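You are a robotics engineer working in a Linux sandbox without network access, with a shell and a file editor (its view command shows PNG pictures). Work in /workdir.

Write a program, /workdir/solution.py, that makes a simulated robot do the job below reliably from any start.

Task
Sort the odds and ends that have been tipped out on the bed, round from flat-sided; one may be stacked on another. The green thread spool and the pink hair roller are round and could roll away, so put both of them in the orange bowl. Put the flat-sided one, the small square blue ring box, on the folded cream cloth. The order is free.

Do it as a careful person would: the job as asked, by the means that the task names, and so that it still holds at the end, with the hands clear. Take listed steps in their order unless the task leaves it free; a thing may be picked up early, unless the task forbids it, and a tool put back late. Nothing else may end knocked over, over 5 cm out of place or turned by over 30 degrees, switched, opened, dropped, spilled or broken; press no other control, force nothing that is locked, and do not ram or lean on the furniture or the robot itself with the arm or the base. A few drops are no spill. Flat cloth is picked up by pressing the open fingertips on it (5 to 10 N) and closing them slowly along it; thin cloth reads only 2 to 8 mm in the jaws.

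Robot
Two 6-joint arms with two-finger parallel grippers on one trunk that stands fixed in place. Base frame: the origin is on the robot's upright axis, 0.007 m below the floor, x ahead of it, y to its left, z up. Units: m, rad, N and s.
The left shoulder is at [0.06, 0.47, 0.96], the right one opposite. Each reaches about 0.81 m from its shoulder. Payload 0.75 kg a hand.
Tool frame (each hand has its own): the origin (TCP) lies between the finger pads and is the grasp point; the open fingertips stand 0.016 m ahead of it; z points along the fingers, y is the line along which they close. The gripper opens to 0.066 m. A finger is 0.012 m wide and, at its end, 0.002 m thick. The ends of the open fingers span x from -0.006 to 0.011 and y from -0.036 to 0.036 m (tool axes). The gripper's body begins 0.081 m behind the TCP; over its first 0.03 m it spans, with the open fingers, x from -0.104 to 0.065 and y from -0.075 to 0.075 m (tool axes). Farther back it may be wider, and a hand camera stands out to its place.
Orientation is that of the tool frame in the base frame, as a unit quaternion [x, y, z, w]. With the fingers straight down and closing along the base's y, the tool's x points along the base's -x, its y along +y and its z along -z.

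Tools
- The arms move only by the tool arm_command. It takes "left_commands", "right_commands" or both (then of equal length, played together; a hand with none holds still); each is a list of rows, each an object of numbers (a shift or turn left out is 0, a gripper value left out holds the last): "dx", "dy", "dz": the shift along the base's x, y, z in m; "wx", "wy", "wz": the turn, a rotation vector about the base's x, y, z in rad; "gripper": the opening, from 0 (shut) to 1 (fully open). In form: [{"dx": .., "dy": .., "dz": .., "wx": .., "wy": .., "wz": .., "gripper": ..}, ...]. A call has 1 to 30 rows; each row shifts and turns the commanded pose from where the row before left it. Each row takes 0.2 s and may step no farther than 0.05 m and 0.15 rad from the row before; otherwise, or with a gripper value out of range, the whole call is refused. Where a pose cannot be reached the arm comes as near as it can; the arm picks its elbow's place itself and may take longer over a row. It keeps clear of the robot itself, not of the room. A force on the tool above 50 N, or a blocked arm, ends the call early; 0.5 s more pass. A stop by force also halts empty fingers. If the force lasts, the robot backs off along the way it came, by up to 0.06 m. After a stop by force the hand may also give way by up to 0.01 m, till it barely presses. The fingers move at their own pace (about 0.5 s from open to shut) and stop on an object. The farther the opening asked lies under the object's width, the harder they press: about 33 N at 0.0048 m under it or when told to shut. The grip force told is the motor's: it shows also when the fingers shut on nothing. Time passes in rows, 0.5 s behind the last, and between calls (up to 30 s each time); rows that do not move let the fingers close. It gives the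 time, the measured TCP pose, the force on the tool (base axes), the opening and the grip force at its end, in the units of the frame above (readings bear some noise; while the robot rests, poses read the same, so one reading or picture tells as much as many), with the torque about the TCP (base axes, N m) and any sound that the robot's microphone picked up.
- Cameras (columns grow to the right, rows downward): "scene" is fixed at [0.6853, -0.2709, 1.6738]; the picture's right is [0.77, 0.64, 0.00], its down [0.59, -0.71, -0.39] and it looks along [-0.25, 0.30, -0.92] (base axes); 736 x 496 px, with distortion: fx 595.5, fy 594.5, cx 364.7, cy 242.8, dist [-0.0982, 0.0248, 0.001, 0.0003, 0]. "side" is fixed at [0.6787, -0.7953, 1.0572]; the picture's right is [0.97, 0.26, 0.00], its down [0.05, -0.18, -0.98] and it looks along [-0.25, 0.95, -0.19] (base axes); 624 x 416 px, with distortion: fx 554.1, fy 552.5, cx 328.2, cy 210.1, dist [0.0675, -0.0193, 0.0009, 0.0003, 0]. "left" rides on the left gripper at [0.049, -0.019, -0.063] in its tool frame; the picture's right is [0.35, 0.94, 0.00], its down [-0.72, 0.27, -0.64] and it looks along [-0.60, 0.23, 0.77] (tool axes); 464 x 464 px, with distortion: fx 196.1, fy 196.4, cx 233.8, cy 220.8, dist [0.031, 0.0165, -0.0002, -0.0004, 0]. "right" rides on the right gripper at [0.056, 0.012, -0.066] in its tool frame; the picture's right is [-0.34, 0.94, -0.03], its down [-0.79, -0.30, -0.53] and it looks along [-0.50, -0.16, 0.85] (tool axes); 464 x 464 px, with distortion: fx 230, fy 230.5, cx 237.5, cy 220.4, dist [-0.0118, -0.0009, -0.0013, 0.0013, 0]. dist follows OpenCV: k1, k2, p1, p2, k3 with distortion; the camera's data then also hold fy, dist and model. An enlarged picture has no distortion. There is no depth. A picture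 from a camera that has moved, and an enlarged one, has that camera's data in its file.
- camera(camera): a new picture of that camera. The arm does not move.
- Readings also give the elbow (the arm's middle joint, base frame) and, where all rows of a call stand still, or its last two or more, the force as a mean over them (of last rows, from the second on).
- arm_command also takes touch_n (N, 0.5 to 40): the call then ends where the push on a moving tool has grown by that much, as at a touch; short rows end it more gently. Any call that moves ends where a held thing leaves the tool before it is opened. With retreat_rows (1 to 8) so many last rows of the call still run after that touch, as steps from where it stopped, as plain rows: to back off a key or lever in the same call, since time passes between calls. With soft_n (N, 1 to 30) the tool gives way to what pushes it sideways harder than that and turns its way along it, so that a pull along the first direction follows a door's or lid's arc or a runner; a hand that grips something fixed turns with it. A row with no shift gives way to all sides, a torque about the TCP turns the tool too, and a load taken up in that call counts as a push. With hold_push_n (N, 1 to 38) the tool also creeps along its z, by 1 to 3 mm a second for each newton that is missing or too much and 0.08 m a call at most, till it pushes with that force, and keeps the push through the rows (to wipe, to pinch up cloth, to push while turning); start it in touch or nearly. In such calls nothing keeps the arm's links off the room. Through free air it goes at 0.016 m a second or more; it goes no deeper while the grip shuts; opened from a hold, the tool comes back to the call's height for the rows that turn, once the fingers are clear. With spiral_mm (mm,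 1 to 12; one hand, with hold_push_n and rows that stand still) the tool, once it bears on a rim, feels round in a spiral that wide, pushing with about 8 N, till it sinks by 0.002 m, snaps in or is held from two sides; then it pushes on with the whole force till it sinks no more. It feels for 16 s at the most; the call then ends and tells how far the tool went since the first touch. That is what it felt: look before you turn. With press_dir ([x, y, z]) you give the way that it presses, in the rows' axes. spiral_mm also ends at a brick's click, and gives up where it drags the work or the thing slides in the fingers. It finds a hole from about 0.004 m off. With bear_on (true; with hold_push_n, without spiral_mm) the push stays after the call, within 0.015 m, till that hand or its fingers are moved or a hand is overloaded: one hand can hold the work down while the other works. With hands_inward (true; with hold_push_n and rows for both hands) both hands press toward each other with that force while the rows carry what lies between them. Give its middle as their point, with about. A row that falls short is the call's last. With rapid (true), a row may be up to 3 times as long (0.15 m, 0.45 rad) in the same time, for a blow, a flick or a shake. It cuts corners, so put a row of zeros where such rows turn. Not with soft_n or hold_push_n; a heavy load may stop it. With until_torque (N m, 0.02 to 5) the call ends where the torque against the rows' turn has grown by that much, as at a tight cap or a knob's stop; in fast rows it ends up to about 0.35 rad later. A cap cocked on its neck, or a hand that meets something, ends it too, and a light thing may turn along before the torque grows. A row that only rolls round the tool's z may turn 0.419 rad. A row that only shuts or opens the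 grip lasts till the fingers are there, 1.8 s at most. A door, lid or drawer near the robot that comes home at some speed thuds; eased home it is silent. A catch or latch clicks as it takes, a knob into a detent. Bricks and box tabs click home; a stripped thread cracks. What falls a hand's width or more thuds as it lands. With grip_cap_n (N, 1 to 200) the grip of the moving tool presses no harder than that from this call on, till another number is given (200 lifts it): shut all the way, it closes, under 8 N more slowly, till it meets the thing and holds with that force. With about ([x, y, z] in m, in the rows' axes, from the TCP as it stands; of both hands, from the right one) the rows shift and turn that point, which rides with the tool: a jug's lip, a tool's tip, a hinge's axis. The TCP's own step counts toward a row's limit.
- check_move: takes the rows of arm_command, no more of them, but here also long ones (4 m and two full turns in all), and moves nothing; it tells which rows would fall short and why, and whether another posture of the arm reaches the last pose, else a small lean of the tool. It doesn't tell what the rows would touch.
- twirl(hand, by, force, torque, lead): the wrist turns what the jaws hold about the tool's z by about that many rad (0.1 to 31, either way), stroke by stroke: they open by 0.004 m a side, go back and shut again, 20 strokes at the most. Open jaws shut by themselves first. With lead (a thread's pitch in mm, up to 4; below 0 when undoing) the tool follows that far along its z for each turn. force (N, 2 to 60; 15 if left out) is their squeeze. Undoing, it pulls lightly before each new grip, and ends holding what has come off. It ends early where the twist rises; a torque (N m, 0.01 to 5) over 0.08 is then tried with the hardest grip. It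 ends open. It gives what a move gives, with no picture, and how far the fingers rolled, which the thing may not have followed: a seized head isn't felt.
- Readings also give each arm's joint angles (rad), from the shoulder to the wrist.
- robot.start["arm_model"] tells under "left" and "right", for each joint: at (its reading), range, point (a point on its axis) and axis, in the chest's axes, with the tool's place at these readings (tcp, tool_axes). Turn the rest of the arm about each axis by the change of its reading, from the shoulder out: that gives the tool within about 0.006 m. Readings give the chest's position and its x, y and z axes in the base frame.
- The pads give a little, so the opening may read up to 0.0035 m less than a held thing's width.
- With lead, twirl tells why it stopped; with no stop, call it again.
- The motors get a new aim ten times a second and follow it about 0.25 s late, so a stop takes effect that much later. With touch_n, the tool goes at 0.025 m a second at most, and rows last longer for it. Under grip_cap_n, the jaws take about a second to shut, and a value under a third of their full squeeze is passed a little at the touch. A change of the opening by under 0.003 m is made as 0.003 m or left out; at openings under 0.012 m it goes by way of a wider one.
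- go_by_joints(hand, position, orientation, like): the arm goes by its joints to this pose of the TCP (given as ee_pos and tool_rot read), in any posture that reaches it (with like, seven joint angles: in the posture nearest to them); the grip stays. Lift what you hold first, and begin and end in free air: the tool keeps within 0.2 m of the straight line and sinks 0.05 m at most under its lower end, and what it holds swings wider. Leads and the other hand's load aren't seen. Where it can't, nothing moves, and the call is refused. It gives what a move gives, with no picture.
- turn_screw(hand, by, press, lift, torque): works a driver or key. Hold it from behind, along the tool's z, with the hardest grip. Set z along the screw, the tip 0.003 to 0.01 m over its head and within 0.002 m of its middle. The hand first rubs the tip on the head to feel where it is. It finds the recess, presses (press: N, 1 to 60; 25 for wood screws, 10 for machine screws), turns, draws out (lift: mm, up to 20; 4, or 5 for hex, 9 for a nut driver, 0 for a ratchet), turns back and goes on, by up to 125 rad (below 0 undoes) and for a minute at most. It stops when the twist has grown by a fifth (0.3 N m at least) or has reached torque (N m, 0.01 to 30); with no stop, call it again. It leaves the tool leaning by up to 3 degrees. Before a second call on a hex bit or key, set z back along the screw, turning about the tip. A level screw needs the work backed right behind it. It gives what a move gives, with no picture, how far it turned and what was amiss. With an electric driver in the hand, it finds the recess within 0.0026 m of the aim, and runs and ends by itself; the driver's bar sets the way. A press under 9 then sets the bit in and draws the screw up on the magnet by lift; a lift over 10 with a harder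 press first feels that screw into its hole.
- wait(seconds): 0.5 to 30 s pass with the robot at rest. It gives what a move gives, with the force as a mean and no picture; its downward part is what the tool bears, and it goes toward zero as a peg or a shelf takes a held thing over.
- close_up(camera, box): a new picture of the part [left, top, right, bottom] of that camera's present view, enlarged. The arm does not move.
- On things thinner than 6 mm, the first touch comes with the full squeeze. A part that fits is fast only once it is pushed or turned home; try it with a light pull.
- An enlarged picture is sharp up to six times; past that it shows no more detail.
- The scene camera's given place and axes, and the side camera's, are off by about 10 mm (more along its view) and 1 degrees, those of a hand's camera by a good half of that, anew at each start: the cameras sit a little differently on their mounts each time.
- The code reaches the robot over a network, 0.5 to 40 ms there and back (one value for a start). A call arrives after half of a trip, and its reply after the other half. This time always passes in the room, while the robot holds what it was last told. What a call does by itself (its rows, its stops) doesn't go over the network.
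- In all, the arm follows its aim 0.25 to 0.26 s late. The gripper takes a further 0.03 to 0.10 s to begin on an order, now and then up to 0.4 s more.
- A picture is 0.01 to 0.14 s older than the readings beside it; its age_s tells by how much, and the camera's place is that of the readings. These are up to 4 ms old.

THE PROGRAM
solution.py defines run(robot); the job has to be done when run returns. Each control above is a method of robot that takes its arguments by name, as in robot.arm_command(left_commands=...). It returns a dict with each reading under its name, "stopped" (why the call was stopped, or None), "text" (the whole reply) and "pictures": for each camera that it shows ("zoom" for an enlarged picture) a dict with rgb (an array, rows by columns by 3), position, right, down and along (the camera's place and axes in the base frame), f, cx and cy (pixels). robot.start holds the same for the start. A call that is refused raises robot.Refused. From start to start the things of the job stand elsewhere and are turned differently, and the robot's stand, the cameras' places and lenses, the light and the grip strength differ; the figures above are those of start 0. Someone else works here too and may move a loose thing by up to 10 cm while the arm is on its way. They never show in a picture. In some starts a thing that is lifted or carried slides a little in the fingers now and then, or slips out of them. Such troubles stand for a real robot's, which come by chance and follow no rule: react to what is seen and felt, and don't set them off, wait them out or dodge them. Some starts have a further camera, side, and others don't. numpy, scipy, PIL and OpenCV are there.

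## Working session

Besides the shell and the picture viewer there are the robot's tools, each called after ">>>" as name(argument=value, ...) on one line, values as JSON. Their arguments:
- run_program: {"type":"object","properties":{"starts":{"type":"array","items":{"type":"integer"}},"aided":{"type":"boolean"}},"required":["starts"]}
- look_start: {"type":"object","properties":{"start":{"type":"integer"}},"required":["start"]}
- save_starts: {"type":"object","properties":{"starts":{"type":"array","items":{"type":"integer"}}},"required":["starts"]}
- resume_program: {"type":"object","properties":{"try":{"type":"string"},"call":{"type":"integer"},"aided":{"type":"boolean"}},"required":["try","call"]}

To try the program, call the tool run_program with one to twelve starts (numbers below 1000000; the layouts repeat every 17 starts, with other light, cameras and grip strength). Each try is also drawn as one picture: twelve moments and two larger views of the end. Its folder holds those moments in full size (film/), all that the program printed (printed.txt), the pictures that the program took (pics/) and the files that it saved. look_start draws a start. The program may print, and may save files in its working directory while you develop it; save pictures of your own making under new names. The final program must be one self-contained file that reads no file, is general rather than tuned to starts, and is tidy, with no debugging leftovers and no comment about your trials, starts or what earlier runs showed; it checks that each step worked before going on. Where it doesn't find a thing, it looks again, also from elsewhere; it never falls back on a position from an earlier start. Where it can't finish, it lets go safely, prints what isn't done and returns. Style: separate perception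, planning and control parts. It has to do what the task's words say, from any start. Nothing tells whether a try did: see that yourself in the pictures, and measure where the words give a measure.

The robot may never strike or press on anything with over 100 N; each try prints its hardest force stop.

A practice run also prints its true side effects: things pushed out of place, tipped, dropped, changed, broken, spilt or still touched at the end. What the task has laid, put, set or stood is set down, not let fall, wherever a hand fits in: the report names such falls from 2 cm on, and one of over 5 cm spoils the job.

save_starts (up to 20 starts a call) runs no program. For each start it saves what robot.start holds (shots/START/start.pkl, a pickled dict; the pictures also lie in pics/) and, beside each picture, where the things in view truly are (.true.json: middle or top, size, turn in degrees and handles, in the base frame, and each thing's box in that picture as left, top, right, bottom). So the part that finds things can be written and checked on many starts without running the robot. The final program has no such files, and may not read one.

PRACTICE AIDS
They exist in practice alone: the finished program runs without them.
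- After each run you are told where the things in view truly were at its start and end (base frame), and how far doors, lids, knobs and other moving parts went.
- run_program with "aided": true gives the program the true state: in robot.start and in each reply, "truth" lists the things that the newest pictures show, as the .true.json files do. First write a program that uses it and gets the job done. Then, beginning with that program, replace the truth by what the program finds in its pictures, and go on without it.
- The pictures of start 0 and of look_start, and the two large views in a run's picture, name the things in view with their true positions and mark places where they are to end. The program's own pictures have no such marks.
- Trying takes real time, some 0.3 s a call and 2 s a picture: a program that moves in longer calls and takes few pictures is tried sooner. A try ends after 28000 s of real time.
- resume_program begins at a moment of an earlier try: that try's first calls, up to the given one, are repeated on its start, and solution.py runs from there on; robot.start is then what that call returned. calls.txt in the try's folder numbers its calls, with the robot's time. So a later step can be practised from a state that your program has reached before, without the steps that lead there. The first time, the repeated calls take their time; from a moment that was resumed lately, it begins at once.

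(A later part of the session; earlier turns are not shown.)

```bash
def seated(thing, tool):
    """A thing's pose in the tool frame once the closing fingers have centred and squared it."""
    grip = tool.inverse() @ thing.pose
    if thing.is_round:
        square = swing(grip.R[:, 2], unit(grip.R[:, 2] * [1, 0, 1]))
    else:
        face = grip.R[:, np.abs(grip.R[1]).argmax()]
        square = swing(face * np.sign(face[1]), Y)
    return Pose((PAD + square @ (grip.p - PAD)) * [1, 0, 1], square @ grip.R)


def room_costs(world, thing, points, *ignored):
    """What it costs to stand a thing on each point, for its nearness to the other things."""
    costs = np.zeros(len(points))
    for other in world.others(thing, *ignored):
        gap = length(points[:, None, :2] - other.surface()[:, :2]).min(1) - thing.size[0] / 2
        costs += 10 * ramp(gap, 0.025, 0.0) ** 2
    return costs


def home_site(world, thing, home):
    """The floor of the bowl, or the middle of the cloth."""
    if home is world.bowl:
        spots = np.vstack([ring(0, count=1), ring(0.015, count=6), ring(0.028, count=12)])
        points = home.pose @ (home.scale * (spots - UP * (home.size[1] / 2 - 0.004)))
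        more_to_come = any(other is not thing and not world.is_home(other, home)
                           for other in (world.spool, world.roller))
        costs = 50 * (0.028 - length(spots)) if more_to_come else 10 * length(spots)
    else:
        spots = np.vstack([ring(0, count=1), ring(0.014, count=8), ring(0.028, count=12)])
        points = home.pose @ (spots + UP * home.size[1] / 2)
        costs = (length(spots) / 0.02) ** 2
    return Site(points, costs + room_costs(world, thing, points, home), home.pose.R[:, 2])


def relay_site(world, thing, receiver):
    """Free places on the bed, between bowl and cloth, from where the other arm can take a thing on."""
    ends = world.bowl.foot(), world.cloth.foot()
    aside = unit(np.cross(UP, ends[1] - ends[0]))
    points = np.vstack([np.linspace(*ends, 25) + k * aside for k in (-0.06, -0.03, 0, 0.03)])
    points[:, 2] = [world.level(point) for point in points]
    stretch = length(points[:, :2] - receiver.shoulder[:2])
    costs = room_costs(world, thing, points) + (np.maximum(stretch - 0.55, 0) / 0.05) ** 2
    costs[length(points[:, :2] - world.bowl.pose.p[:2]) < 0.12] = np.inf
    best = np.argsort(costs)[:16]
    return Site(points[best], costs[best], UP)


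E
cat > p4_control.py <<'E'
# ======================================================================================
# Control
# ======================================================================================

FAST, CARRY, SLOW = 0.032, 0.022, 0.008  # mean metres a row
GRIP_FORCE = 25
ATTEMPTS = 8                             # for each thing


class Setback(Exception):
    """A step has not worked; the job goes on from a new look at the bed."""


class Arm:
    """Moves one arm to true poses, making up for its joints' friction and for its reading's error."""

    FRICTION = np.array([0.003, 0.018, 0.008, 0.0, 0.003, 0.0])  # rad by which each joint trails

    def __init__(self, robot, world, hand):
        self.robot, self.world, self.hand = robot, world, hand
        self.model = ArmModel(robot.start, hand)
        self.plan = Planner(world, hand, self.model)
        self.load = self.grip = None
        self._take_reading(robot.start)
        self._restart()

    def _take_reading(self, reply):
        self.read = Pose(np.array(reply[f"{self.hand}_ee_pos"]),
                         Rotation.from_quat(reply[f"{self.hand}_tool_rot"]).as_matrix())
        self.opening = reply[f"{self.hand}_opening"]

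    def _restart(self):
        self.aim, self.trim, self.heading = self.read, np.zeros(6), np.zeros(6)

    @property
    def pose(self):
        return self.read + self.world.errors[self.hand]

    def solids(self):
        """The arm's bodies, as they hide the bed from the scene camera."""
        upper, fore, _ = self.model.links(self.model.angles(self.read.p, self.read.R))
        link = Solid.around(corners([-0.04, 0.04], [-0.04, 0.04], [-0.03, self.model.fore + 0.03]))
        wrist = Solid.around(corners([-0.035, 0.035], [-0.035, 0.035], [-0.09, -self.model.hand]))
        return [link.at(upper), link.at(fore)] + [s.at(self.pose) for s in [wrist] + hand_solids(self.opening)]

    def _send(self, rows, **options):
        for first in range(0, len(rows), 30):
            reply = self.robot.arm_command(**{f"{self.hand}_commands": rows[first:first + 30]}, **options)
            self._take_reading(reply)
            if reply["stopped"]:
                self._restart()
                raise Setback(reply["stopped"])

    def move(self, goal, pace=FAST, learn=True, **options):
        """Go straight to a pose, easing in and out. Returns by how much the tool fell short."""
        goal = goal + -self.world.errors[self.hand]
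        first, last = (self.model.angles(pose.p, pose.R) for pose in (self.read, goal))
        count = int(max(length(goal.p - self.read.p), 0.3 * length((goal - self.read)[3:]),
                        0.25 * np.abs(last - first)[3:].max()) / pace) + 1
        rows, anchor = [], first
        for share in (1 - np.cos(np.linspace(0, np.pi, count + 1)[1:])) / 2:
            R = self.model.links(first + share * (last - first))[2].R
            angles = self.model.angles(self.read.p + share * (goal.p - self.read.p), R)
            moving = np.abs(angles - anchor) > 0.002
            self.heading = np.where(moving, np.sign(angles - anchor), self.heading)
            anchor = np.where(moving, angles, anchor)
            aim = self.model.links(angles + self.FRICTION * self.heading)[2] + self.trim
            step, self.aim = aim - self.aim, aim
            pieces = int(max(length(step[:3]) / 0.049, length(step[3:]) / 0.145)) + 1
            rows += [dict(zip(("dx", "dy", "dz", "wx", "wy", "wz"), (step / pieces).tolist()))] * pieces
        self._send(rows, **options)
        short = goal - self.read
        if learn:
            self.trim += 0.8 * np.clip(short, -np.repeat([0.012, 0.05], 3), np.repeat([0.012, 0.05], 3))
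        return short[:3]

    def settle(self, goal, pace=SLOW, within=0.002, **options):
        """Move, and mend what the soft joints leave over."""
        for _ in range(4):
            short = self.move(goal, pace, **options)
            if length(short) < within:
                break
        return short

    def rise(self, height, pace=FAST):
        if self.pose.p[2] < height - 0.01:
            self.move(self.pose.shifted(UP * (height - self.pose.p[2])), pace)

    def travel(self, goal, height, pace=FAST):
        """Go to a pose without coming below `height` on the way across."""
        self.rise(height, pace)
        if goal.p[2] < height - 0.01:
            self.move(goal.shifted(UP * (height - goal.p[2])), pace)
        self.move(goal, pace)

    def set_opening(self, opening, steps=1):
        widths = np.linspace(min(self.opening, FULL_OPENING), opening, steps + 1)[1:]
        self._send([{"gripper": float(np.clip(w / FULL_OPENING, 0, 1))} for w in widths], grip_cap_n=GRIP_FORCE)

    def holds(self, thing):
        return thing.grip[0] < self.opening < thing.grip[1]


class Job:
    """Brings each thing to its home, one transfer at a time, and checks the outcome."""

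    def __init__(self, robot):
        self.world = world = World()
        self.arms = {hand: Arm(robot, world, hand) for hand in HANDS}
        self.eyes = Eyes(robot, world, self.arms)
        self.homes = {world.spool: world.bowl, world.roller: world.bowl, world.box: world.cloth}
        self.attempts = dict.fromkeys(self.homes, 0)
        self.calibrated = set()
        self.inspected = {}
        self.refused = robot.Refused

    def run(self):
        """Returns the things that are not where they belong."""
        for arm in self.arms.values():
            self.eyes.calibrate(arm)
        while True:
            for arm in self.arms.values():
                self.attempt(self.park, arm)
            self.eyes.survey()
            astray = [thing for thing, home in self.homes.items() if not self.world.is_home(thing, home)]
            ready = [thing for thing in astray if self.attempts[thing] < ATTEMPTS and not self.is_covered(thing)]
            if not ready:
                return astray
            self.attempts[ready[0]] += 1
            self.attempt(self.transfer, ready[0])

    def attempt(self, step, subject):
        try:
            step(subject)
        except (Setback, self.refused) as setback:
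            print(f"Looking again: {setback}")

    def is_covered(self, thing):
        return thing.found and any(
            length((other.pose.p - thing.pose.p)[:2]) < 0.6 * thing.size[0]
            and other.pose.p[2] > thing.pose.p[2] + 0.025
            for other in self.world.others(thing) if other in self.homes)

    def safe_height(self, arm):
        """The height of the TCP at which the fingers and their load pass over everything."""
        tops = [thing.surface()[:, 2].max() for thing in self.world.things
                if thing.pose is not None and thing is not arm.load]
        hanging = 0.03
        if arm.load:
            hanging = max(0.02, -((arm.grip @ arm.load.skin) @ arm.pose.R[2]).min())
        return max(tops, default=-np.inf) + hanging + 0.025

    def park(self, arm):
        """Take the hand, empty, out of the other arm's way and out of the scene camera's view."""
        if arm.load:
            self.unload(arm)
        place = arm.model.shoulder + [0.25, 0.0, 0.09]
        if length(arm.pose.p - place) > 0.05:
            arm.travel(Pose(place, arm.model.facing(place)), self.safe_height(arm) + 0.05)
        if arm.opening < FULL_OPENING - 0.003:
            arm.set_opening(FULL_OPENING)

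    def unload(self, arm):
        """After a setback: put what is still held down on the nearest free place."""
        thing = arm.load
        if arm.holds(thing):
            points = arm.pose.p + np.vstack([ring(radius, count=8) for radius in (0.001, 0.06, 0.13)])
            points[:, 2] = [self.world.level(point) for point in points]
            costs = room_costs(self.world, thing, points) + 10 * length(points - thing.pose.p)
            self.put(arm, None, lambda: Site(points, costs, UP))
        arm.load = None

    def calibrate(self, arm, point):
        """Find the hand camera's mount, with the bright bed behind the fingers."""
        outward = (point - arm.model.shoulder) * [1, 1, 0]
        place = arm.model.shoulder + unit(outward) * min(length(outward) - 0.05, 0.48)
        place[2] = point[2] + 0.2
        for yaw in (0.0, 0.5, -0.5):
            if arm.hand not in self.calibrated:
                arm.travel(Pose(place, turn(UP * yaw) @ arm.model.facing(place)), self.safe_height(arm))
                if self.eyes.calibrate(arm):
                    self.calibrated.add(arm.hand)
        self.calibrated.add(arm.hand)

    def search(self, thing):
        """Look for a thing that the scene camera does not show from over the bed, with both hands."""
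        world = self.world
        for arm in self.arms.values():
            shoulder = arm.model.shoulder
            level = shoulder[2] - 0.2 if world.level() is None else world.level()
            places = [other.pose.p for other in (thing, world.bowl) if other.pose is not None]
            places += [np.array([x, share * shoulder[1], level]) for x, share in
                       ((0.4, 0.2), (0.6, 0.2), (0.6, 0.8), (0.4, 0.8))]
            for place in places:
                if length((place - shoulder)[:2]) < 0.75:
                    self.calibrate(arm, place)
                    arm.travel(arm.plan.viewpoint(place, 0.22), self.safe_height(arm))
                    if thing in self.eyes.glance(arm, [thing]):
                        break
            self.park(arm)
            if thing.found:
                return
        self.attempts = {key: count + 2 * (thing in (key, self.homes[key])) for key, count in self.attempts.items()}
        raise Setback(f"the {thing.name} is not to be seen")

    def choose(self, thing):
        """The arm for a thing, and where it takes it: home, or to where the other arm can go on."""
        world, home = self.world, self.homes[thing]
        ways = []
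        for arm, other in zip(self.arms.values(), reversed(self.arms.values())):
            ways.append((arm, home, lambda: home_site(world, thing, home), 0.0))
            to_home, to_thing = (length((t.pose.p - other.model.shoulder)[:2]) for t in (home, thing))
            if world.bowl.found and world.cloth.found and to_thing > max(0.62, to_home):
                ways.append((arm, None, lambda other=other: relay_site(world, thing, other.model), 5.0))
        costs = [arm.plan.transfer(thing, site()).cost + detour for arm, _, site, detour in ways]
        if min(costs) == np.inf:
            raise Setback(f"no hand can take the {thing.name} to the {home.name}")
        return ways[np.argmin(costs)][:3]

    def transfer(self, thing):
        for needed in (self.homes[thing], thing):
            if not needed.found:
                self.search(needed)
        if self.world.is_home(thing, self.homes[thing]):
            return
        arm, home, site = self.choose(thing)
        self.calibrate(arm, thing.pose.p)
        if home:
            self.inspect(arm, home)
        self.pick(arm, thing, site)
        self.put(arm, home, site)

    def inspect(self, arm, home):
        """Measure a home from close by while the hand is still empty."""
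        if length(self.inspected.get((arm, home), np.inf) - home.pose.p) > 0.01:
            for distance in (0.2, 0.11):
                top = home.pose.p + UP * home.size[1] / 2
                arm.travel(arm.plan.viewpoint(top, distance), self.safe_height(arm))
                self.look_at(arm, home)
            self.inspected[arm, home] = home.pose.p

    def look_at(self, arm, thing):
        if not any(thing in self.eyes.glance(arm, [thing]) for _ in range(2)):
            raise Setback(f"the {thing.name} is not where it was")

    def pick(self, arm, thing, site):
        """Close in on a thing in stages, looking and planning anew at each, then take and lift it."""
        def replan(kept):
            option = arm.plan.transfer(thing, site(), kept)
            if option.pose is None:
                raise Setback(f"the {arm.hand} hand has no way to take the {thing.name}")
            return option.pose

        grasp, stage = replan(None), 0
        for _ in range(12):
            hover = grasp.shifted(HOVER * way_up(grasp))
            if stage == 0:
                arm.travel(hover.shifted(-0.09 * hover.R[:, 2]), self.safe_height(arm))
            elif stage == 1:
                arm.settle(hover, 1.5 * SLOW, within=0.004)
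            else:
                arm.settle(grasp)
            before = thing.pose
            self.look_at(arm, thing)
            if stage == 2:
                off = (grasp.p + thing.pose.p - before.p - arm.pose.p) @ arm.pose.R
                if (np.abs(off) < [0.004, 0.003, 0.005]).all():
                    break
                grasp = grasp.shifted(thing.pose.p - before.p)
                if length(off) > 0.012:
                    arm.move(arm.pose.shifted(HOVER * way_up(arm.pose)), SLOW)
                    grasp, stage = replan(None), 0
                continue
            planned, grasp = grasp, replan(grasp)
            change = grasp - planned
            if length(change[:3]) > 0.03 or length(change[3:]) > 0.5:
                stage = 0
            elif stage == 0 or length(change[:3]) < 0.005 and length(change[3:]) < 0.1:
                stage += 1
        else:
            raise Setback(f"the hand does not come round the {thing.name}")
        grip = seated(thing, arm.pose)
        arm.set_opening(0.0)
        if not arm.holds(thing):
            arm.set_opening(FULL_OPENING)
            raise Setback(f"the fingers have missed the {thing.name}")
        arm.load, arm.grip, thing.found = thing, grip, False
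        arm.move(arm.pose.shifted(0.03 * UP), SLOW)

    def put(self, arm, home, site):
        """Carry the load over its site, lower it in stages till it touches, and let go."""
        thing = arm.load

        def replan(kept):
            if not arm.holds(thing):
                raise Setback(f"the {thing.name} has slipped out")
            self.eyes.glance(arm, [home])
            option = arm.plan.placement(thing, arm.grip, site(), kept)
            if option.pose is None:
                raise Setback(f"the {arm.hand} hand has no way to set the {thing.name} down")
            return option.pose

        place, stage = replan(None), 0
        for _ in range(8):
            if stage == 0:
                height = self.safe_height(arm)
                arm.travel(place.shifted(UP * (height - place.p[2])), height, CARRY)
            else:
                arm.settle(place.shifted(UP * 0.02), 1.5 * SLOW, within=0.004)
            planned, place = place, replan(place)
            change = place - planned
            if length(change[:3]) > 0.015 or length(change[3:]) > 0.3:
                stage = 0
            elif stage == 0:
                stage = 1
            else:
                break
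        else:
            raise Setback(f"the place for the {thing.name} does not stay put")
        self.touch_down(arm, place)
        self.world.relocate(thing, arm.pose @ arm.grip)
        arm.load = None
        arm.set_opening(release_opening(thing), steps=3)
        arm.move(arm.pose.shifted(HOVER * way_up(arm.pose)), SLOW)
        self.eyes.glance(arm, [thing])

    def touch_down(self, arm, place):
        """Lower the load till the soft arm stays behind its command."""
        arm.move(place.shifted(UP * 0.008), SLOW / 2)
        for depth in np.arange(0.0, 0.026, 0.005):
            if -arm.move(place.shifted(-UP * depth), SLOW / 2, learn=False)[2] > 0.004:
                return


def run(robot):
    job = Job(robot)
    astray = job.run()
    for thing in astray:
        print(f"Not done: the {thing.name} is not seen in its place ({job.homes[thing].name}).")
    if not astray:
        print("Done: the spool and the roller are in the bowl, the ring box is on the cloth.")
E
cat > dbg.py <<'E'


# ---- development harness (not part of the final program) ----
import pickle as _pk, time as _tm, traceback as _tb
np.set_printoptions(precision=1, suppress=True, linewidth=200)
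_S = dict(log=[], truth={}, n=0, t=0.0, fits=[])
_NAMES = {'bowl': 'drip bowl', 'cloth': 'polishing cloth'}
class _Rec:
    def __init__(s, r):
        s.r, s.start, s.Refused = r, r.start, r.Refused; s.keep('start', {}, r.start)
    def keep(s, name, kw, rep):
        for t in rep.get('truth') or []: _S['truth'][t['name']] = t
        slim = dict(rep); slim['pictures'] = {k: dict(v, rgb=cv2.imencode('.png', np.asarray(v['rgb']))[1]) for k, v in rep.get('pictures', {}).items()}
        _S['log'].append((name, kw, slim)); _S['n'] = len(_S['log']) - 1; _S['t'] = rep.get('time', _S['t']); _S['last'] = rep if 'time' in rep else _S.get('last')
        for v in rep.get('pictures', {}).values(): v['n'] = _S['n']
    def __getattr__(s, name):
        def call(**kw):
            rep = getattr(s.r, name)(**kw); s.keep(name, kw, rep)
            for line in rep['text'].split('\n'):
                if 'sound' in line or 'heard' in line or 'short' in line: _say('   !!', line)
            return rep
        return call
def _say(*a): print(f"[{_S['n']:3d} {_S['t']:5.1f}]", *a)
def _wrap(cls, name, after=None, before=None):
    f = getattr(cls, name)
    def g(*a, **k):
        if before: before(*a, **k)
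        t = _tm.process_time(); r = f(*a, **k); _S['dt'] = _tm.process_time() - t
        if after: after(r, *a, **k)
        return r
    setattr(cls, name, g)
def _true(thing):
    t = _S['truth'].get(_NAMES.get(thing.name, thing.name))
    return None if t is None else np.array(t['centre']) + (thing.pose.R[:, 2] * .0076 if thing.name == 'ring box' else 0)
def _abs(r, w, thing, pic, s):
    t = _true(thing); _S['fits'].append((pic.n, thing.name, s.quality, pic.project(_S['pts'])))
    _say(f"   see {pic.source:5s} {thing.name[-6:]:6s} q{s.quality:.2f} p", thing.pose.p * 1000, 'z', (thing.pose.R[:, 2] * 100).round().astype(int), f"s{thing.scale:.3f}", '' if t is None else f"err {(thing.pose.p - t) * 1000}", 'MOVED' * _S.pop('moved', 0))
_wrap(Picture, '__init__', lambda r, s, d, *a, **k: setattr(s, 'n', d.get('n')))
_wrap(World, 'absorb', _abs, lambda w, thing, pic, s: _S.update(moved=0, pts=Finder(pic, thing, [], None).contour(s.pose)[0]))
_wrap(World, 'relocate', lambda *a, **k: _S.update(moved=1))
_wrap(Finder, 'polish', lambda r, f, *a, **k: _S.setdefault('q', []).append(round(float(r.quality), 2)) or _S.update(ls=r))
_wrap(Eyes, '_seek', lambda r, e, thing, *a, **k: (not r and _S['q']) and _say('   MISS', thing.name, _S['q']), lambda *a, **k: _S.update(q=[]))
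def _grip(r, e, arm, pic):
    s = _S['ls']
    if s.pose is not None: _S['fits'].append((pic.n, 'held', s.quality, pic.project(Finder(pic, arm.load, [], None).contour(s.pose)[0])))
    _say('   grip', r, f"q{s.quality:.2f}", arm.grip.p * 1000, arm.grip.R[:, 2] * 100, 'was', _S['g'].p * 1000, _S['g'].R[:, 2] * 100)
_wrap(Eyes, '_see_grip', _grip, lambda e, arm, pic: _S.update(g=arm.grip))
_wrap(Eyes, 'glance', lambda r, e, arm, *a, **k: _say('  glance', arm.hand, e.world.errors[arm.hand] * np.repeat([1000, 57.3], 3), f"cpu {_S['dt']:.1f}"))
_wrap(Eyes, 'survey', lambda r, e, *a, **k: _say('SURVEY', e.world.errors['scene'] * np.repeat([1000, 57.3], 3), f"cpu {_S['dt']:.1f}"))
_wrap(Eyes, 'calibrate', lambda r, e, arm: _say('  cal', arm.hand, r, [(round(float(q), 2), m.p * 1000) for q, m in e.mount_fits[arm.hand]]))
_wrap(Arm, 'move', lambda r, arm, goal, *a, **k: _say('  move', arm.hand, goal.p * 1000, 'short', r * 1000, 'F', _S['last'][arm.hand + '_ft_force'], 'trim', arm.trim[:3] * 1000, 'open', arm.opening))
_wrap(Arm, 'set_opening', lambda r, arm, o, *a, **k: _say('  jaws', o, arm.opening, _S['last'][arm.hand + '_finger_force']))
def _tr(r, pl, thing, *a, **k):
    _say('  plan', pl.hand, thing.name, round(float(r.cost), 1), '' if r.pose is None else f"tilt {np.degrees(np.arccos(-r.pose.R[2, 2])):.0f} q {np.degrees(pl.model.angles(r.pose.p, r.pose.R)).round()}", f"cpu {_S['dt']:.1f}")
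_wrap(Planner, 'transfer', _tr)
for _n in ('pick', 'put', 'search', 'unload', 'inspect'):
    _wrap(Job, _n, None, lambda j, *a, _n=_n, **k: _say(_n.upper(), *[getattr(x, 'name', getattr(x, 'hand', '')) for x in a]))
_wrap(Job, 'touch_down', None, lambda j, arm, place, *a: _say('TOUCH', f"tilt {np.degrees(np.arccos(-place.R[2, 2])):.0f} axis", (place @ arm.grip).R[:, 2] * 100))
_run = run
def run(robot):
    try: _run(_Rec(robot))
    except Exception: _tb.print_exc(); print(_tb.format_exc())
    finally: _pk.dump((_S['log'], _S['fits']), open('log.pkl', 'wb'))
    print('\n' * 3 + ' ' * 2500)
E
cat > build.sh <<'E'
cd /workdir/dev; cat p1_geometry.py p2_perception.py p3_planning.py p4_control.py > sol.py; cat sol.py dbg.py > soldbg.py
if [ "$1" = final ]; then cp sol.py ../solution.py; else cp soldbg.py ../solution.py; fi
E
sh build.sh
cat > t4.py <<'E'
# survey + planning on the saved start pictures (close-ups faked by cropping)
import sys
from sheet import *
import soldbg as S
class Fake:
    Refused=RuntimeError
    def __init__(s,d): s.start=d
    def camera(s,camera): return {'pictures':{camera:s.start['pictures'][camera]}}
    def close_up(s,camera,box):
        p=s.start['pictures'][camera];k=3;im=cv2.resize(p['rgb'][box[1]:box[3],box[0]:box[2]],None,fx=k,fy=k,interpolation=cv2.INTER_CUBIC)
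        return {'pictures':{'zoom':dict(p,rgb=im,f=p['f']*k,fy=p['fy']*k,cx=(p['cx']-box[0]+.5)*k-.5,cy=(p['cy']-box[1]+.5)*k-.5)}}
if __name__=='__main__':
  for s in map(int,sys.argv[1:]):
    print('==',s);S._S['truth']=truth(s);j=S.Job(Fake(load(s)));j.eyes.survey()
    for t in j.homes:
        if t.found and j.homes[t].found:
            try:a,h,_=j.choose(t);print(t.name,a.hand,h and h.name)
            except S.Setback as e:print(e)
        t.found=False
E
python3 t4.py 0 29 2>&1 | cut -c1-170
```

```text
== 0
[  0   0.0]    see scene bowl   q0.79 p [ 617.5 -196.5  731.6] z [-20  -6  98] s1.000 err [10.5 16.5 -8.4] MOVED
[  0   0.0]    see scene  spool q0.74 p [561.5  35.  780. ] z [ -8  -3 100] s1.000 err [ 9.5 16.  -5. ] MOVED
[  0   0.0]    see scene ng box q0.78 p [557.9  40.5 718.2] z [   6    1 -100] s1.000 err [ 6.5 20.5 -3.2] MOVED
[  0   0.0]    see scene cloth  q0.70 p [591.1 217.5 736.8] z [-27 -11  96] s1.000 err [14.1  5.5 16.8] MOVED
[  0   0.0]    see scene roller q0.67 p [547.1 -11.9 700.4] z [ 15 -24  96] s1.000 err [ -1.9  32.1 -43.6] MOVED
[  0   0.0]    see scene cork   q0.56 p [644.8 -53.1 699.7] z [ -3  -8 100] s1.000  MOVED
[  0   0.0] SURVEY [ 0.  0.  0.  0.  0. -0.] cpu 2.6
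[  0   0.0]   plan right thread spool 5.3 tilt 40 q [45. 75. 33.  0. 32. -4.] cpu 1.0
[  0   0.0]   plan left thread spool inf  cpu 0.2
[  0   0.0]   plan left thread spool 29.5 tilt 25 q [-41.  71.  35.  -1.  49.  12.] cpu 0.4
thread spool right bowl
[  0   0.0]   plan right hair roller 15.5 tilt 38 q [ 39.  76.  46.  32.  25. -20.] cpu 0.8
[  0   0.0]   plan left hair roller inf  cpu 0.0
[  0   0.0]   plan left hair roller inf  cpu 0.0
hair roller right bowl
[  0   0.0]   plan right ring box inf  cpu 0.0
[  0   0.0]   plan right ring box inf  cpu 0.0
[  0   0.0]   plan left ring box 20.7 tilt 45 q [-32.  76.  48. -59.  35.  98.] cpu 0.3
ring box left cloth
== 29
[  0   0.0]    see scene bowl   q0.86 p [ 489.7 -309.8  717. ] z [-9 -7 99] s1.000 err [ -8.3  11.2 -11. ] MOVED
[  0   0.0]    see scene  spool q0.88 p [456.  -71.5 769. ] z [29  4 96] s1.000 err [-15.   12.5  -4. ] MOVED
[  0   0.0]    see scene ng box q0.79 p [459.2 -70.1 700.5] z [  10   -1 -100] s1.000 err [-13.6  12.9  -9.9] MOVED
[  0   0.0]    see scene cloth  q0.70 p [523.8 112.1 734.2] z [ -7  -2 100] s1.000 err [ 2.8  8.1 25.2] MOVED
[  0   0.0]    see scene roller q0.68 p [ 508.3 -210.6  699.2] z [-56  82  -6] s1.000 err [-5.7 13.4 -5.8] MOVED
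[  0   0.0]    see scene cork   q0.63 p [ 545.3 -281.7  704. ] z [-24  95  20] s1.000 err [ -24.7 -120.7   -1. ] MOVED
[  0   0.0] SURVEY [-0. -0. -0.  0.  0. -0.] cpu 2.3
[  0   0.0]   plan right thread spool 1.5 tilt 12 q [  50.   69.   38.  -12.   76. -109.] cpu 3.6
[  0   0.0]   plan left thread spool inf  cpu 0.2
thread spool right bowl
[  0   0.0]   plan right hair roller 15.4 tilt 35 q [ 43.  74.  52. -36.  70. 115.] cpu 3.0
[  0   0.0]   plan left hair roller inf  cpu 0.0
hair roller right bowl
[  0   0.0]   plan right ring box 24.6 tilt 45 q [ 58.  69.  70. -71.  42. -61.] cpu 0.5
[  0   0.0]   plan right ring box 26.8 tilt 45 q [ 58.  69.  70. -71.  42. -61.] cpu 0.4
[  0   0.0]   plan left ring box 52.7 tilt 46 q [-47.  79.  46. -61.  27.  96.] cpu 0.2
ring box right cloth
```

```bash
cd /workdir/dev; ls -la; wc -l p*.py dbg.py; cat build.sh; cat p1_geometry.py
```

```text
total 5808
drwxr-xr-x 2 agent agent    4096 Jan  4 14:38 .
drwxr-xr-x 8 agent agent    4096 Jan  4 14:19 ..
-rw-r--r-- 1 agent agent     211 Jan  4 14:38 build.sh
-rw-r--r-- 1 agent agent     605 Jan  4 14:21 chroma.py
-rw-r--r-- 1 agent agent    1916 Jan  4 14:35 col.py
-rw-r--r-- 1 agent agent    4687 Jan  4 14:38 dbg.py
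-rw-r--r-- 1 agent agent    1752 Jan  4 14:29 dims.py
-rw-r--r-- 1 agent agent    3300 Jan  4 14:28 fing.py
-rw-r--r-- 1 agent agent 5624123 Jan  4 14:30 fits.pkl
-rw-r--r-- 1 agent agent    1158 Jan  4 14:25 hand.py
-rw-r--r-- 1 agent agent    1156 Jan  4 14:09 hc.py
-rw-r--r-- 1 agent agent     724 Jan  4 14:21 j.py
-rw-r--r-- 1 agent agent     670 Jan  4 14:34 j2.py
-rw-r--r-- 1 agent agent    1178 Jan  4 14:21 kin.py
-rw-r--r-- 1 agent agent    8459 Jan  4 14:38 p1_geometry.py
-rw-r--r-- 1 agent agent   29156 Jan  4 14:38 p2_perception.py
-rw-r--r-- 1 agent agent   12358 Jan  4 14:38 p3_planning.py
-rw-r--r-- 1 agent agent   15827 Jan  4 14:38 p4_control.py
-rw-r--r-- 1 agent agent   12741 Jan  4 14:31 per.py
-rw-r--r-- 1 agent agent    1642 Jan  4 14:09 sheet.py
-rw-r--r-- 1 agent agent   65800 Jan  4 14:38 sol.py
-rw-r--r-- 1 agent agent   70487 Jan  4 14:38 soldbg.py
-rw-r--r-- 1 agent agent    2250 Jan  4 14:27 t1.py
-rw-r--r-- 1 agent agent    1904 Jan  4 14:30 t2.py
-rw-r--r-- 1 agent agent     697 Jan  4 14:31 t3.py
-rw-r--r-- 1 agent agent     920 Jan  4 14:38 t4.py
-rw-r--r-- 1 agent agent    1231 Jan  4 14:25 z.py
  218 p1_geometry.py
  577 p2_perception.py
  257 p3_planning.py
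  341 p4_control.py
  233 per.py
   64 dbg.py
 1690 total
cd /workdir/dev; cat p1_geometry.py p2_perception.py p3_planning.py p4_control.py > sol.py; cat sol.py dbg.py > soldbg.py
if [ "$1" = final ]; then cp sol.py ../solution.py; else cp soldbg.py ../solution.py; fi
"""Sort the things on the bed: the round ones into the bowl, the ring box onto the cloth.

Perception fits the outlines of simple 3-D models to the pictures; a Kalman filter merges the fits
and learns the errors of the cameras and the arms on the way. Planning chooses a hand, a grasp and
a place that are within reach and clear of the other things. Control moves in stages, looks between
them, and takes a step again where it has not worked.
"""
from dataclasses import dataclass

import cv2
import numpy as np
from scipy.spatial import ConvexHull
from scipy.spatial.transform import Rotation

HANDS = ("right", "left")
X, Y, UP = np.eye(3)

# ======================================================================================
# Geometry
# ======================================================================================


def length(v):
    return np.linalg.norm(v, axis=-1)


def unit(v):
    return v / np.maximum(length(v), 1e-12)[..., None]


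def turn(rotvec):
    return Rotation.from_rotvec(rotvec).as_matrix()


def swing(a, b):
    """The shortest turn from the direction a to the direction b."""
    axis = np.cross(a, b)
    return turn(unit(axis) * np.arctan2(length(axis), a @ b))


def turns(axis, degrees):
    return [turn(axis * np.radians(angle)) for angle in degrees]


def ring(radius, z=0.0, count=40):
    angle = np.linspace(0, 2 * np.pi, count, endpoint=False)
    return np.c_[radius * np.cos(angle), radius * np.sin(angle), np.full(count, z)]


def drum(radius, bottom, top, count=40):
    return np.vstack([ring(radius, bottom, count), ring(radius, top, count)])


def corners(xs, ys, zs):
    return np.stack(np.meshgrid(xs, ys, zs), -1).reshape(-1, 3)


def rounded_block(size, rounding):
    latitudes = np.radians([-85, -60, -30, -1, 1, 30, 60, 85])
    ball = np.vstack([ring(np.cos(a), np.sin(a), 16) for a in latitudes]) @ turn(UP * np.pi / 16)
    return np.sign(ball) * (np.array(size) / 2 - rounding) + ball * rounding


@dataclass(frozen=True, eq=False)
class Pose:
    p: np.ndarray
    R: np.ndarray

    def __matmul__(self, other):
        if isinstance(other, Pose):
            return Pose(self.p + self.R @ other.p, self.R @ other.R)
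        return self.p + other @ self.R.T

    def __add__(self, change):
        """This pose, shifted by change[:3] and turned on the spot by change[3:] (base axes)."""
        return Pose(self.p + change[:3], turn(change[3:6]) @ self.R)

    def __sub__(self, other):
        return np.r_[self.p - other.p, Rotation.from_matrix(self.R @ other.R.T).as_rotvec()]

    def shifted(self, shift):
        return Pose(self.p + shift, self.R)

    def inverse(self):
        return Pose(-self.p @ self.R, self.R.T)


@dataclass(frozen=True, eq=False)
class Solid:
    """A convex body, given by the planes that bound it."""
    normals: np.ndarray
    offsets: np.ndarray

    @staticmethod
    def around(*points):
        planes = np.unique(ConvexHull(np.vstack(points)).equations.round(6), axis=0)
        return Solid(planes[:, :3], planes[:, 3])

    def at(self, pose):
        normals = self.normals @ pose.R.T
        return Solid(normals, self.offsets - normals @ pose.p)

    def distance(self, points):
        return (points @ self.normals.T + self.offsets).max(-1)

    def hides(self, points, eye, margin=0.0015):
        start = points @ self.normals.T + self.offsets - margin
        slope = (eye - points) @ self.normals.T + 1e-12
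        crossing = -start / slope
        return np.where(slope < 0, crossing, 0).max(1) < np.where(slope > 0, crossing, 1).min(1)


# ======================================================================================
# Models of the hand and of the things
# ======================================================================================

FULL_OPENING = 0.066
PAD = np.array([0.003, 0.0, 0.006])  # the point between the fingers that a grasp aims with
FINGER_OUTLINE = np.array([[0.0162, 0.0166, -0.02], [0.0088, 0.0007, 0.017],
                           [-0.0012, 0.0002, 0.0159], [-0.0172, 0.0044, -0.03]])
FINGERS = {side: Solid.around([1, side, 1] * np.vstack([
    corners([-0.002, 0.009], [0, 0.002], [0.017]),
    corners([-0.025, 0.025], [0.004, 0.027], [-0.042]),
    corners([-0.029, 0.029], [0.005, 0.029], [-0.055, -0.081])])) for side in (1, -1)}
PALM = [Solid.around(corners([-0.034, 0.034], [-0.076, 0.076], [-0.081, -0.11])),
        Solid.around(corners([-0.118, 0.0], [-0.026, 0.026], [-0.092, -0.14])),
        Solid.around(corners([0.036, 0.068], [-0.026, 0.026], [-0.06, -0.095]))]


def hand_solids(opening):
    """The hand's bodies in the tool frame."""
    return PALM + [solid.at(Pose(side * opening / 2 * Y, np.eye(3)))
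                   for side, solid in FINGERS.items()]


@dataclass(eq=False)
class Thing:
    """A thing's model, about its middle and with z up, and what is known of its place."""
    name: str
    size: tuple          # width and height
    parts: list          # (colour, corner points) of the convex pieces that are seen
    solids: list         # the bodies that hide and obstruct
    skin: np.ndarray     # points on its surface
    stances: list        # the ways in which it may rest
    twins: list          # turns after which it looks nearly the same
    is_round: bool
    grip: tuple = ()     # least and most opening at which the fingers hold it
    vagueness: float = 1.0
    pose: Pose = None
    scale: float = 1.0
    found: bool = False

    @property
    def is_small(self):
        return self.size[0] < 0.1

    def surface(self):
        return self.pose @ (self.skin * self.scale)

    def foot(self):
        return self.pose.p - self.pose.R[:, 2] * self.scale * self.size[1] / 2


def cylinder(name, radius, height, parts, **more):
    top = height / 2
    skin = [ring(radius, z, 16) for z in np.linspace(-top, top, 9)] + [drum(radius / 2, -top, top, 8)]
    leaning = [turn(way * 0.2) for way in ring(1, count=6)]
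    lying = [R @ turn(Y * np.pi / 2) for R in turns(UP, range(0, 180, 15))]
    return Thing(name, (2 * radius, height), parts, [Solid.around(drum(radius, -top, top, 16))],
                 np.vstack(skin), [np.eye(3)] + leaning + lying, is_round=True, **more)


def make_spool():
    parts = [("green", drum(0.0122, -0.024, 0.024))]
    for end in (1, -1):
        parts += [("cream", drum(0.0135, end * 0.024, end * 0.028)), ("dark", ring(0.0028, end * 0.0281))]
    return cylinder("thread spool", 0.0135, 0.056, parts, twins=[], grip=(0.016, 0.032))


def make_roller():
    parts = [("pink", drum(0.013, -0.0265, 0.0265)), ("dark", ring(0.0068, 0.0301))]
    parts += [("pink", drum(0.016, end * 0.0265, end * 0.03)) for end in (1, -1)]
    return cylinder("hair roller", 0.016, 0.06, parts, twins=turns(X, [180]), grip=(0.016, 0.037))


def make_cork():
    parts = [("tan", np.vstack([ring(0.011, -0.011), ring(0.009, 0.011)]))]
    return cylinder("cork", 0.011, 0.022, parts, twins=[], vagueness=4.0)


def make_box():
    body = rounded_block((0.05, 0.0505, 0.04), 0.005)
    clasp = corners([-0.008, 0.008], [-0.033, -0.025], [0.0065, 0.0105])
    label = corners([-0.018, 0.018], [-0.006, 0.006], [0.0203])
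    grid = corners(*[np.linspace(-1, 1, 7)] * 3)
    skin = grid[np.abs(grid).max(1) == 1] * [0.025, 0.025, 0.02]
    twins = [R for R in Rotation.create_group("O").as_matrix() if np.trace(R) < 2.9]
    return Thing("ring box", (0.05, 0.04), [("blue", body), ("tan", clasp), ("cream", label)],
                 [Solid.around(skin)], np.vstack([skin, clasp]), turns(UP, range(0, 90, 15)), twins,
                 is_round=False, grip=(0.034, 0.06))


def make_bowl():
    foot, rim = ring(0.061, -0.0455, 64), ring(0.079, 0.0455, 64)
    staves = [np.vstack([foot[[k - 4, k]], rim[[k - 4, k]]]) for k in range(0, 64, 4)]
    solids = [Solid.around(stave * [1.01, 1.01, 1], stave * [0.97, 0.97, 1]) for stave in staves]
    skin = np.linspace(foot, rim, 8).reshape(-1, 3) * [0.98, 0.98, 1]
    return Thing("bowl", (0.158, 0.091), [("orange", np.vstack([foot, rim]))], solids, skin,
                 [np.eye(3)], [], is_round=True, vagueness=2.0)


def make_cloth():
    body = rounded_block((0.142, 0.162, 0.012), np.array([0.015, 0.015, 0.006]))
    skin = corners(np.linspace(-0.071, 0.071, 9), np.linspace(-0.081, 0.081, 9), [0.006])
    return Thing("cloth", (0.142, 0.012), [("cream", body)], [], skin,
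                 turns(UP, range(0, 180, 15)), turns(UP, [90]), is_round=False, vagueness=3.0)
```

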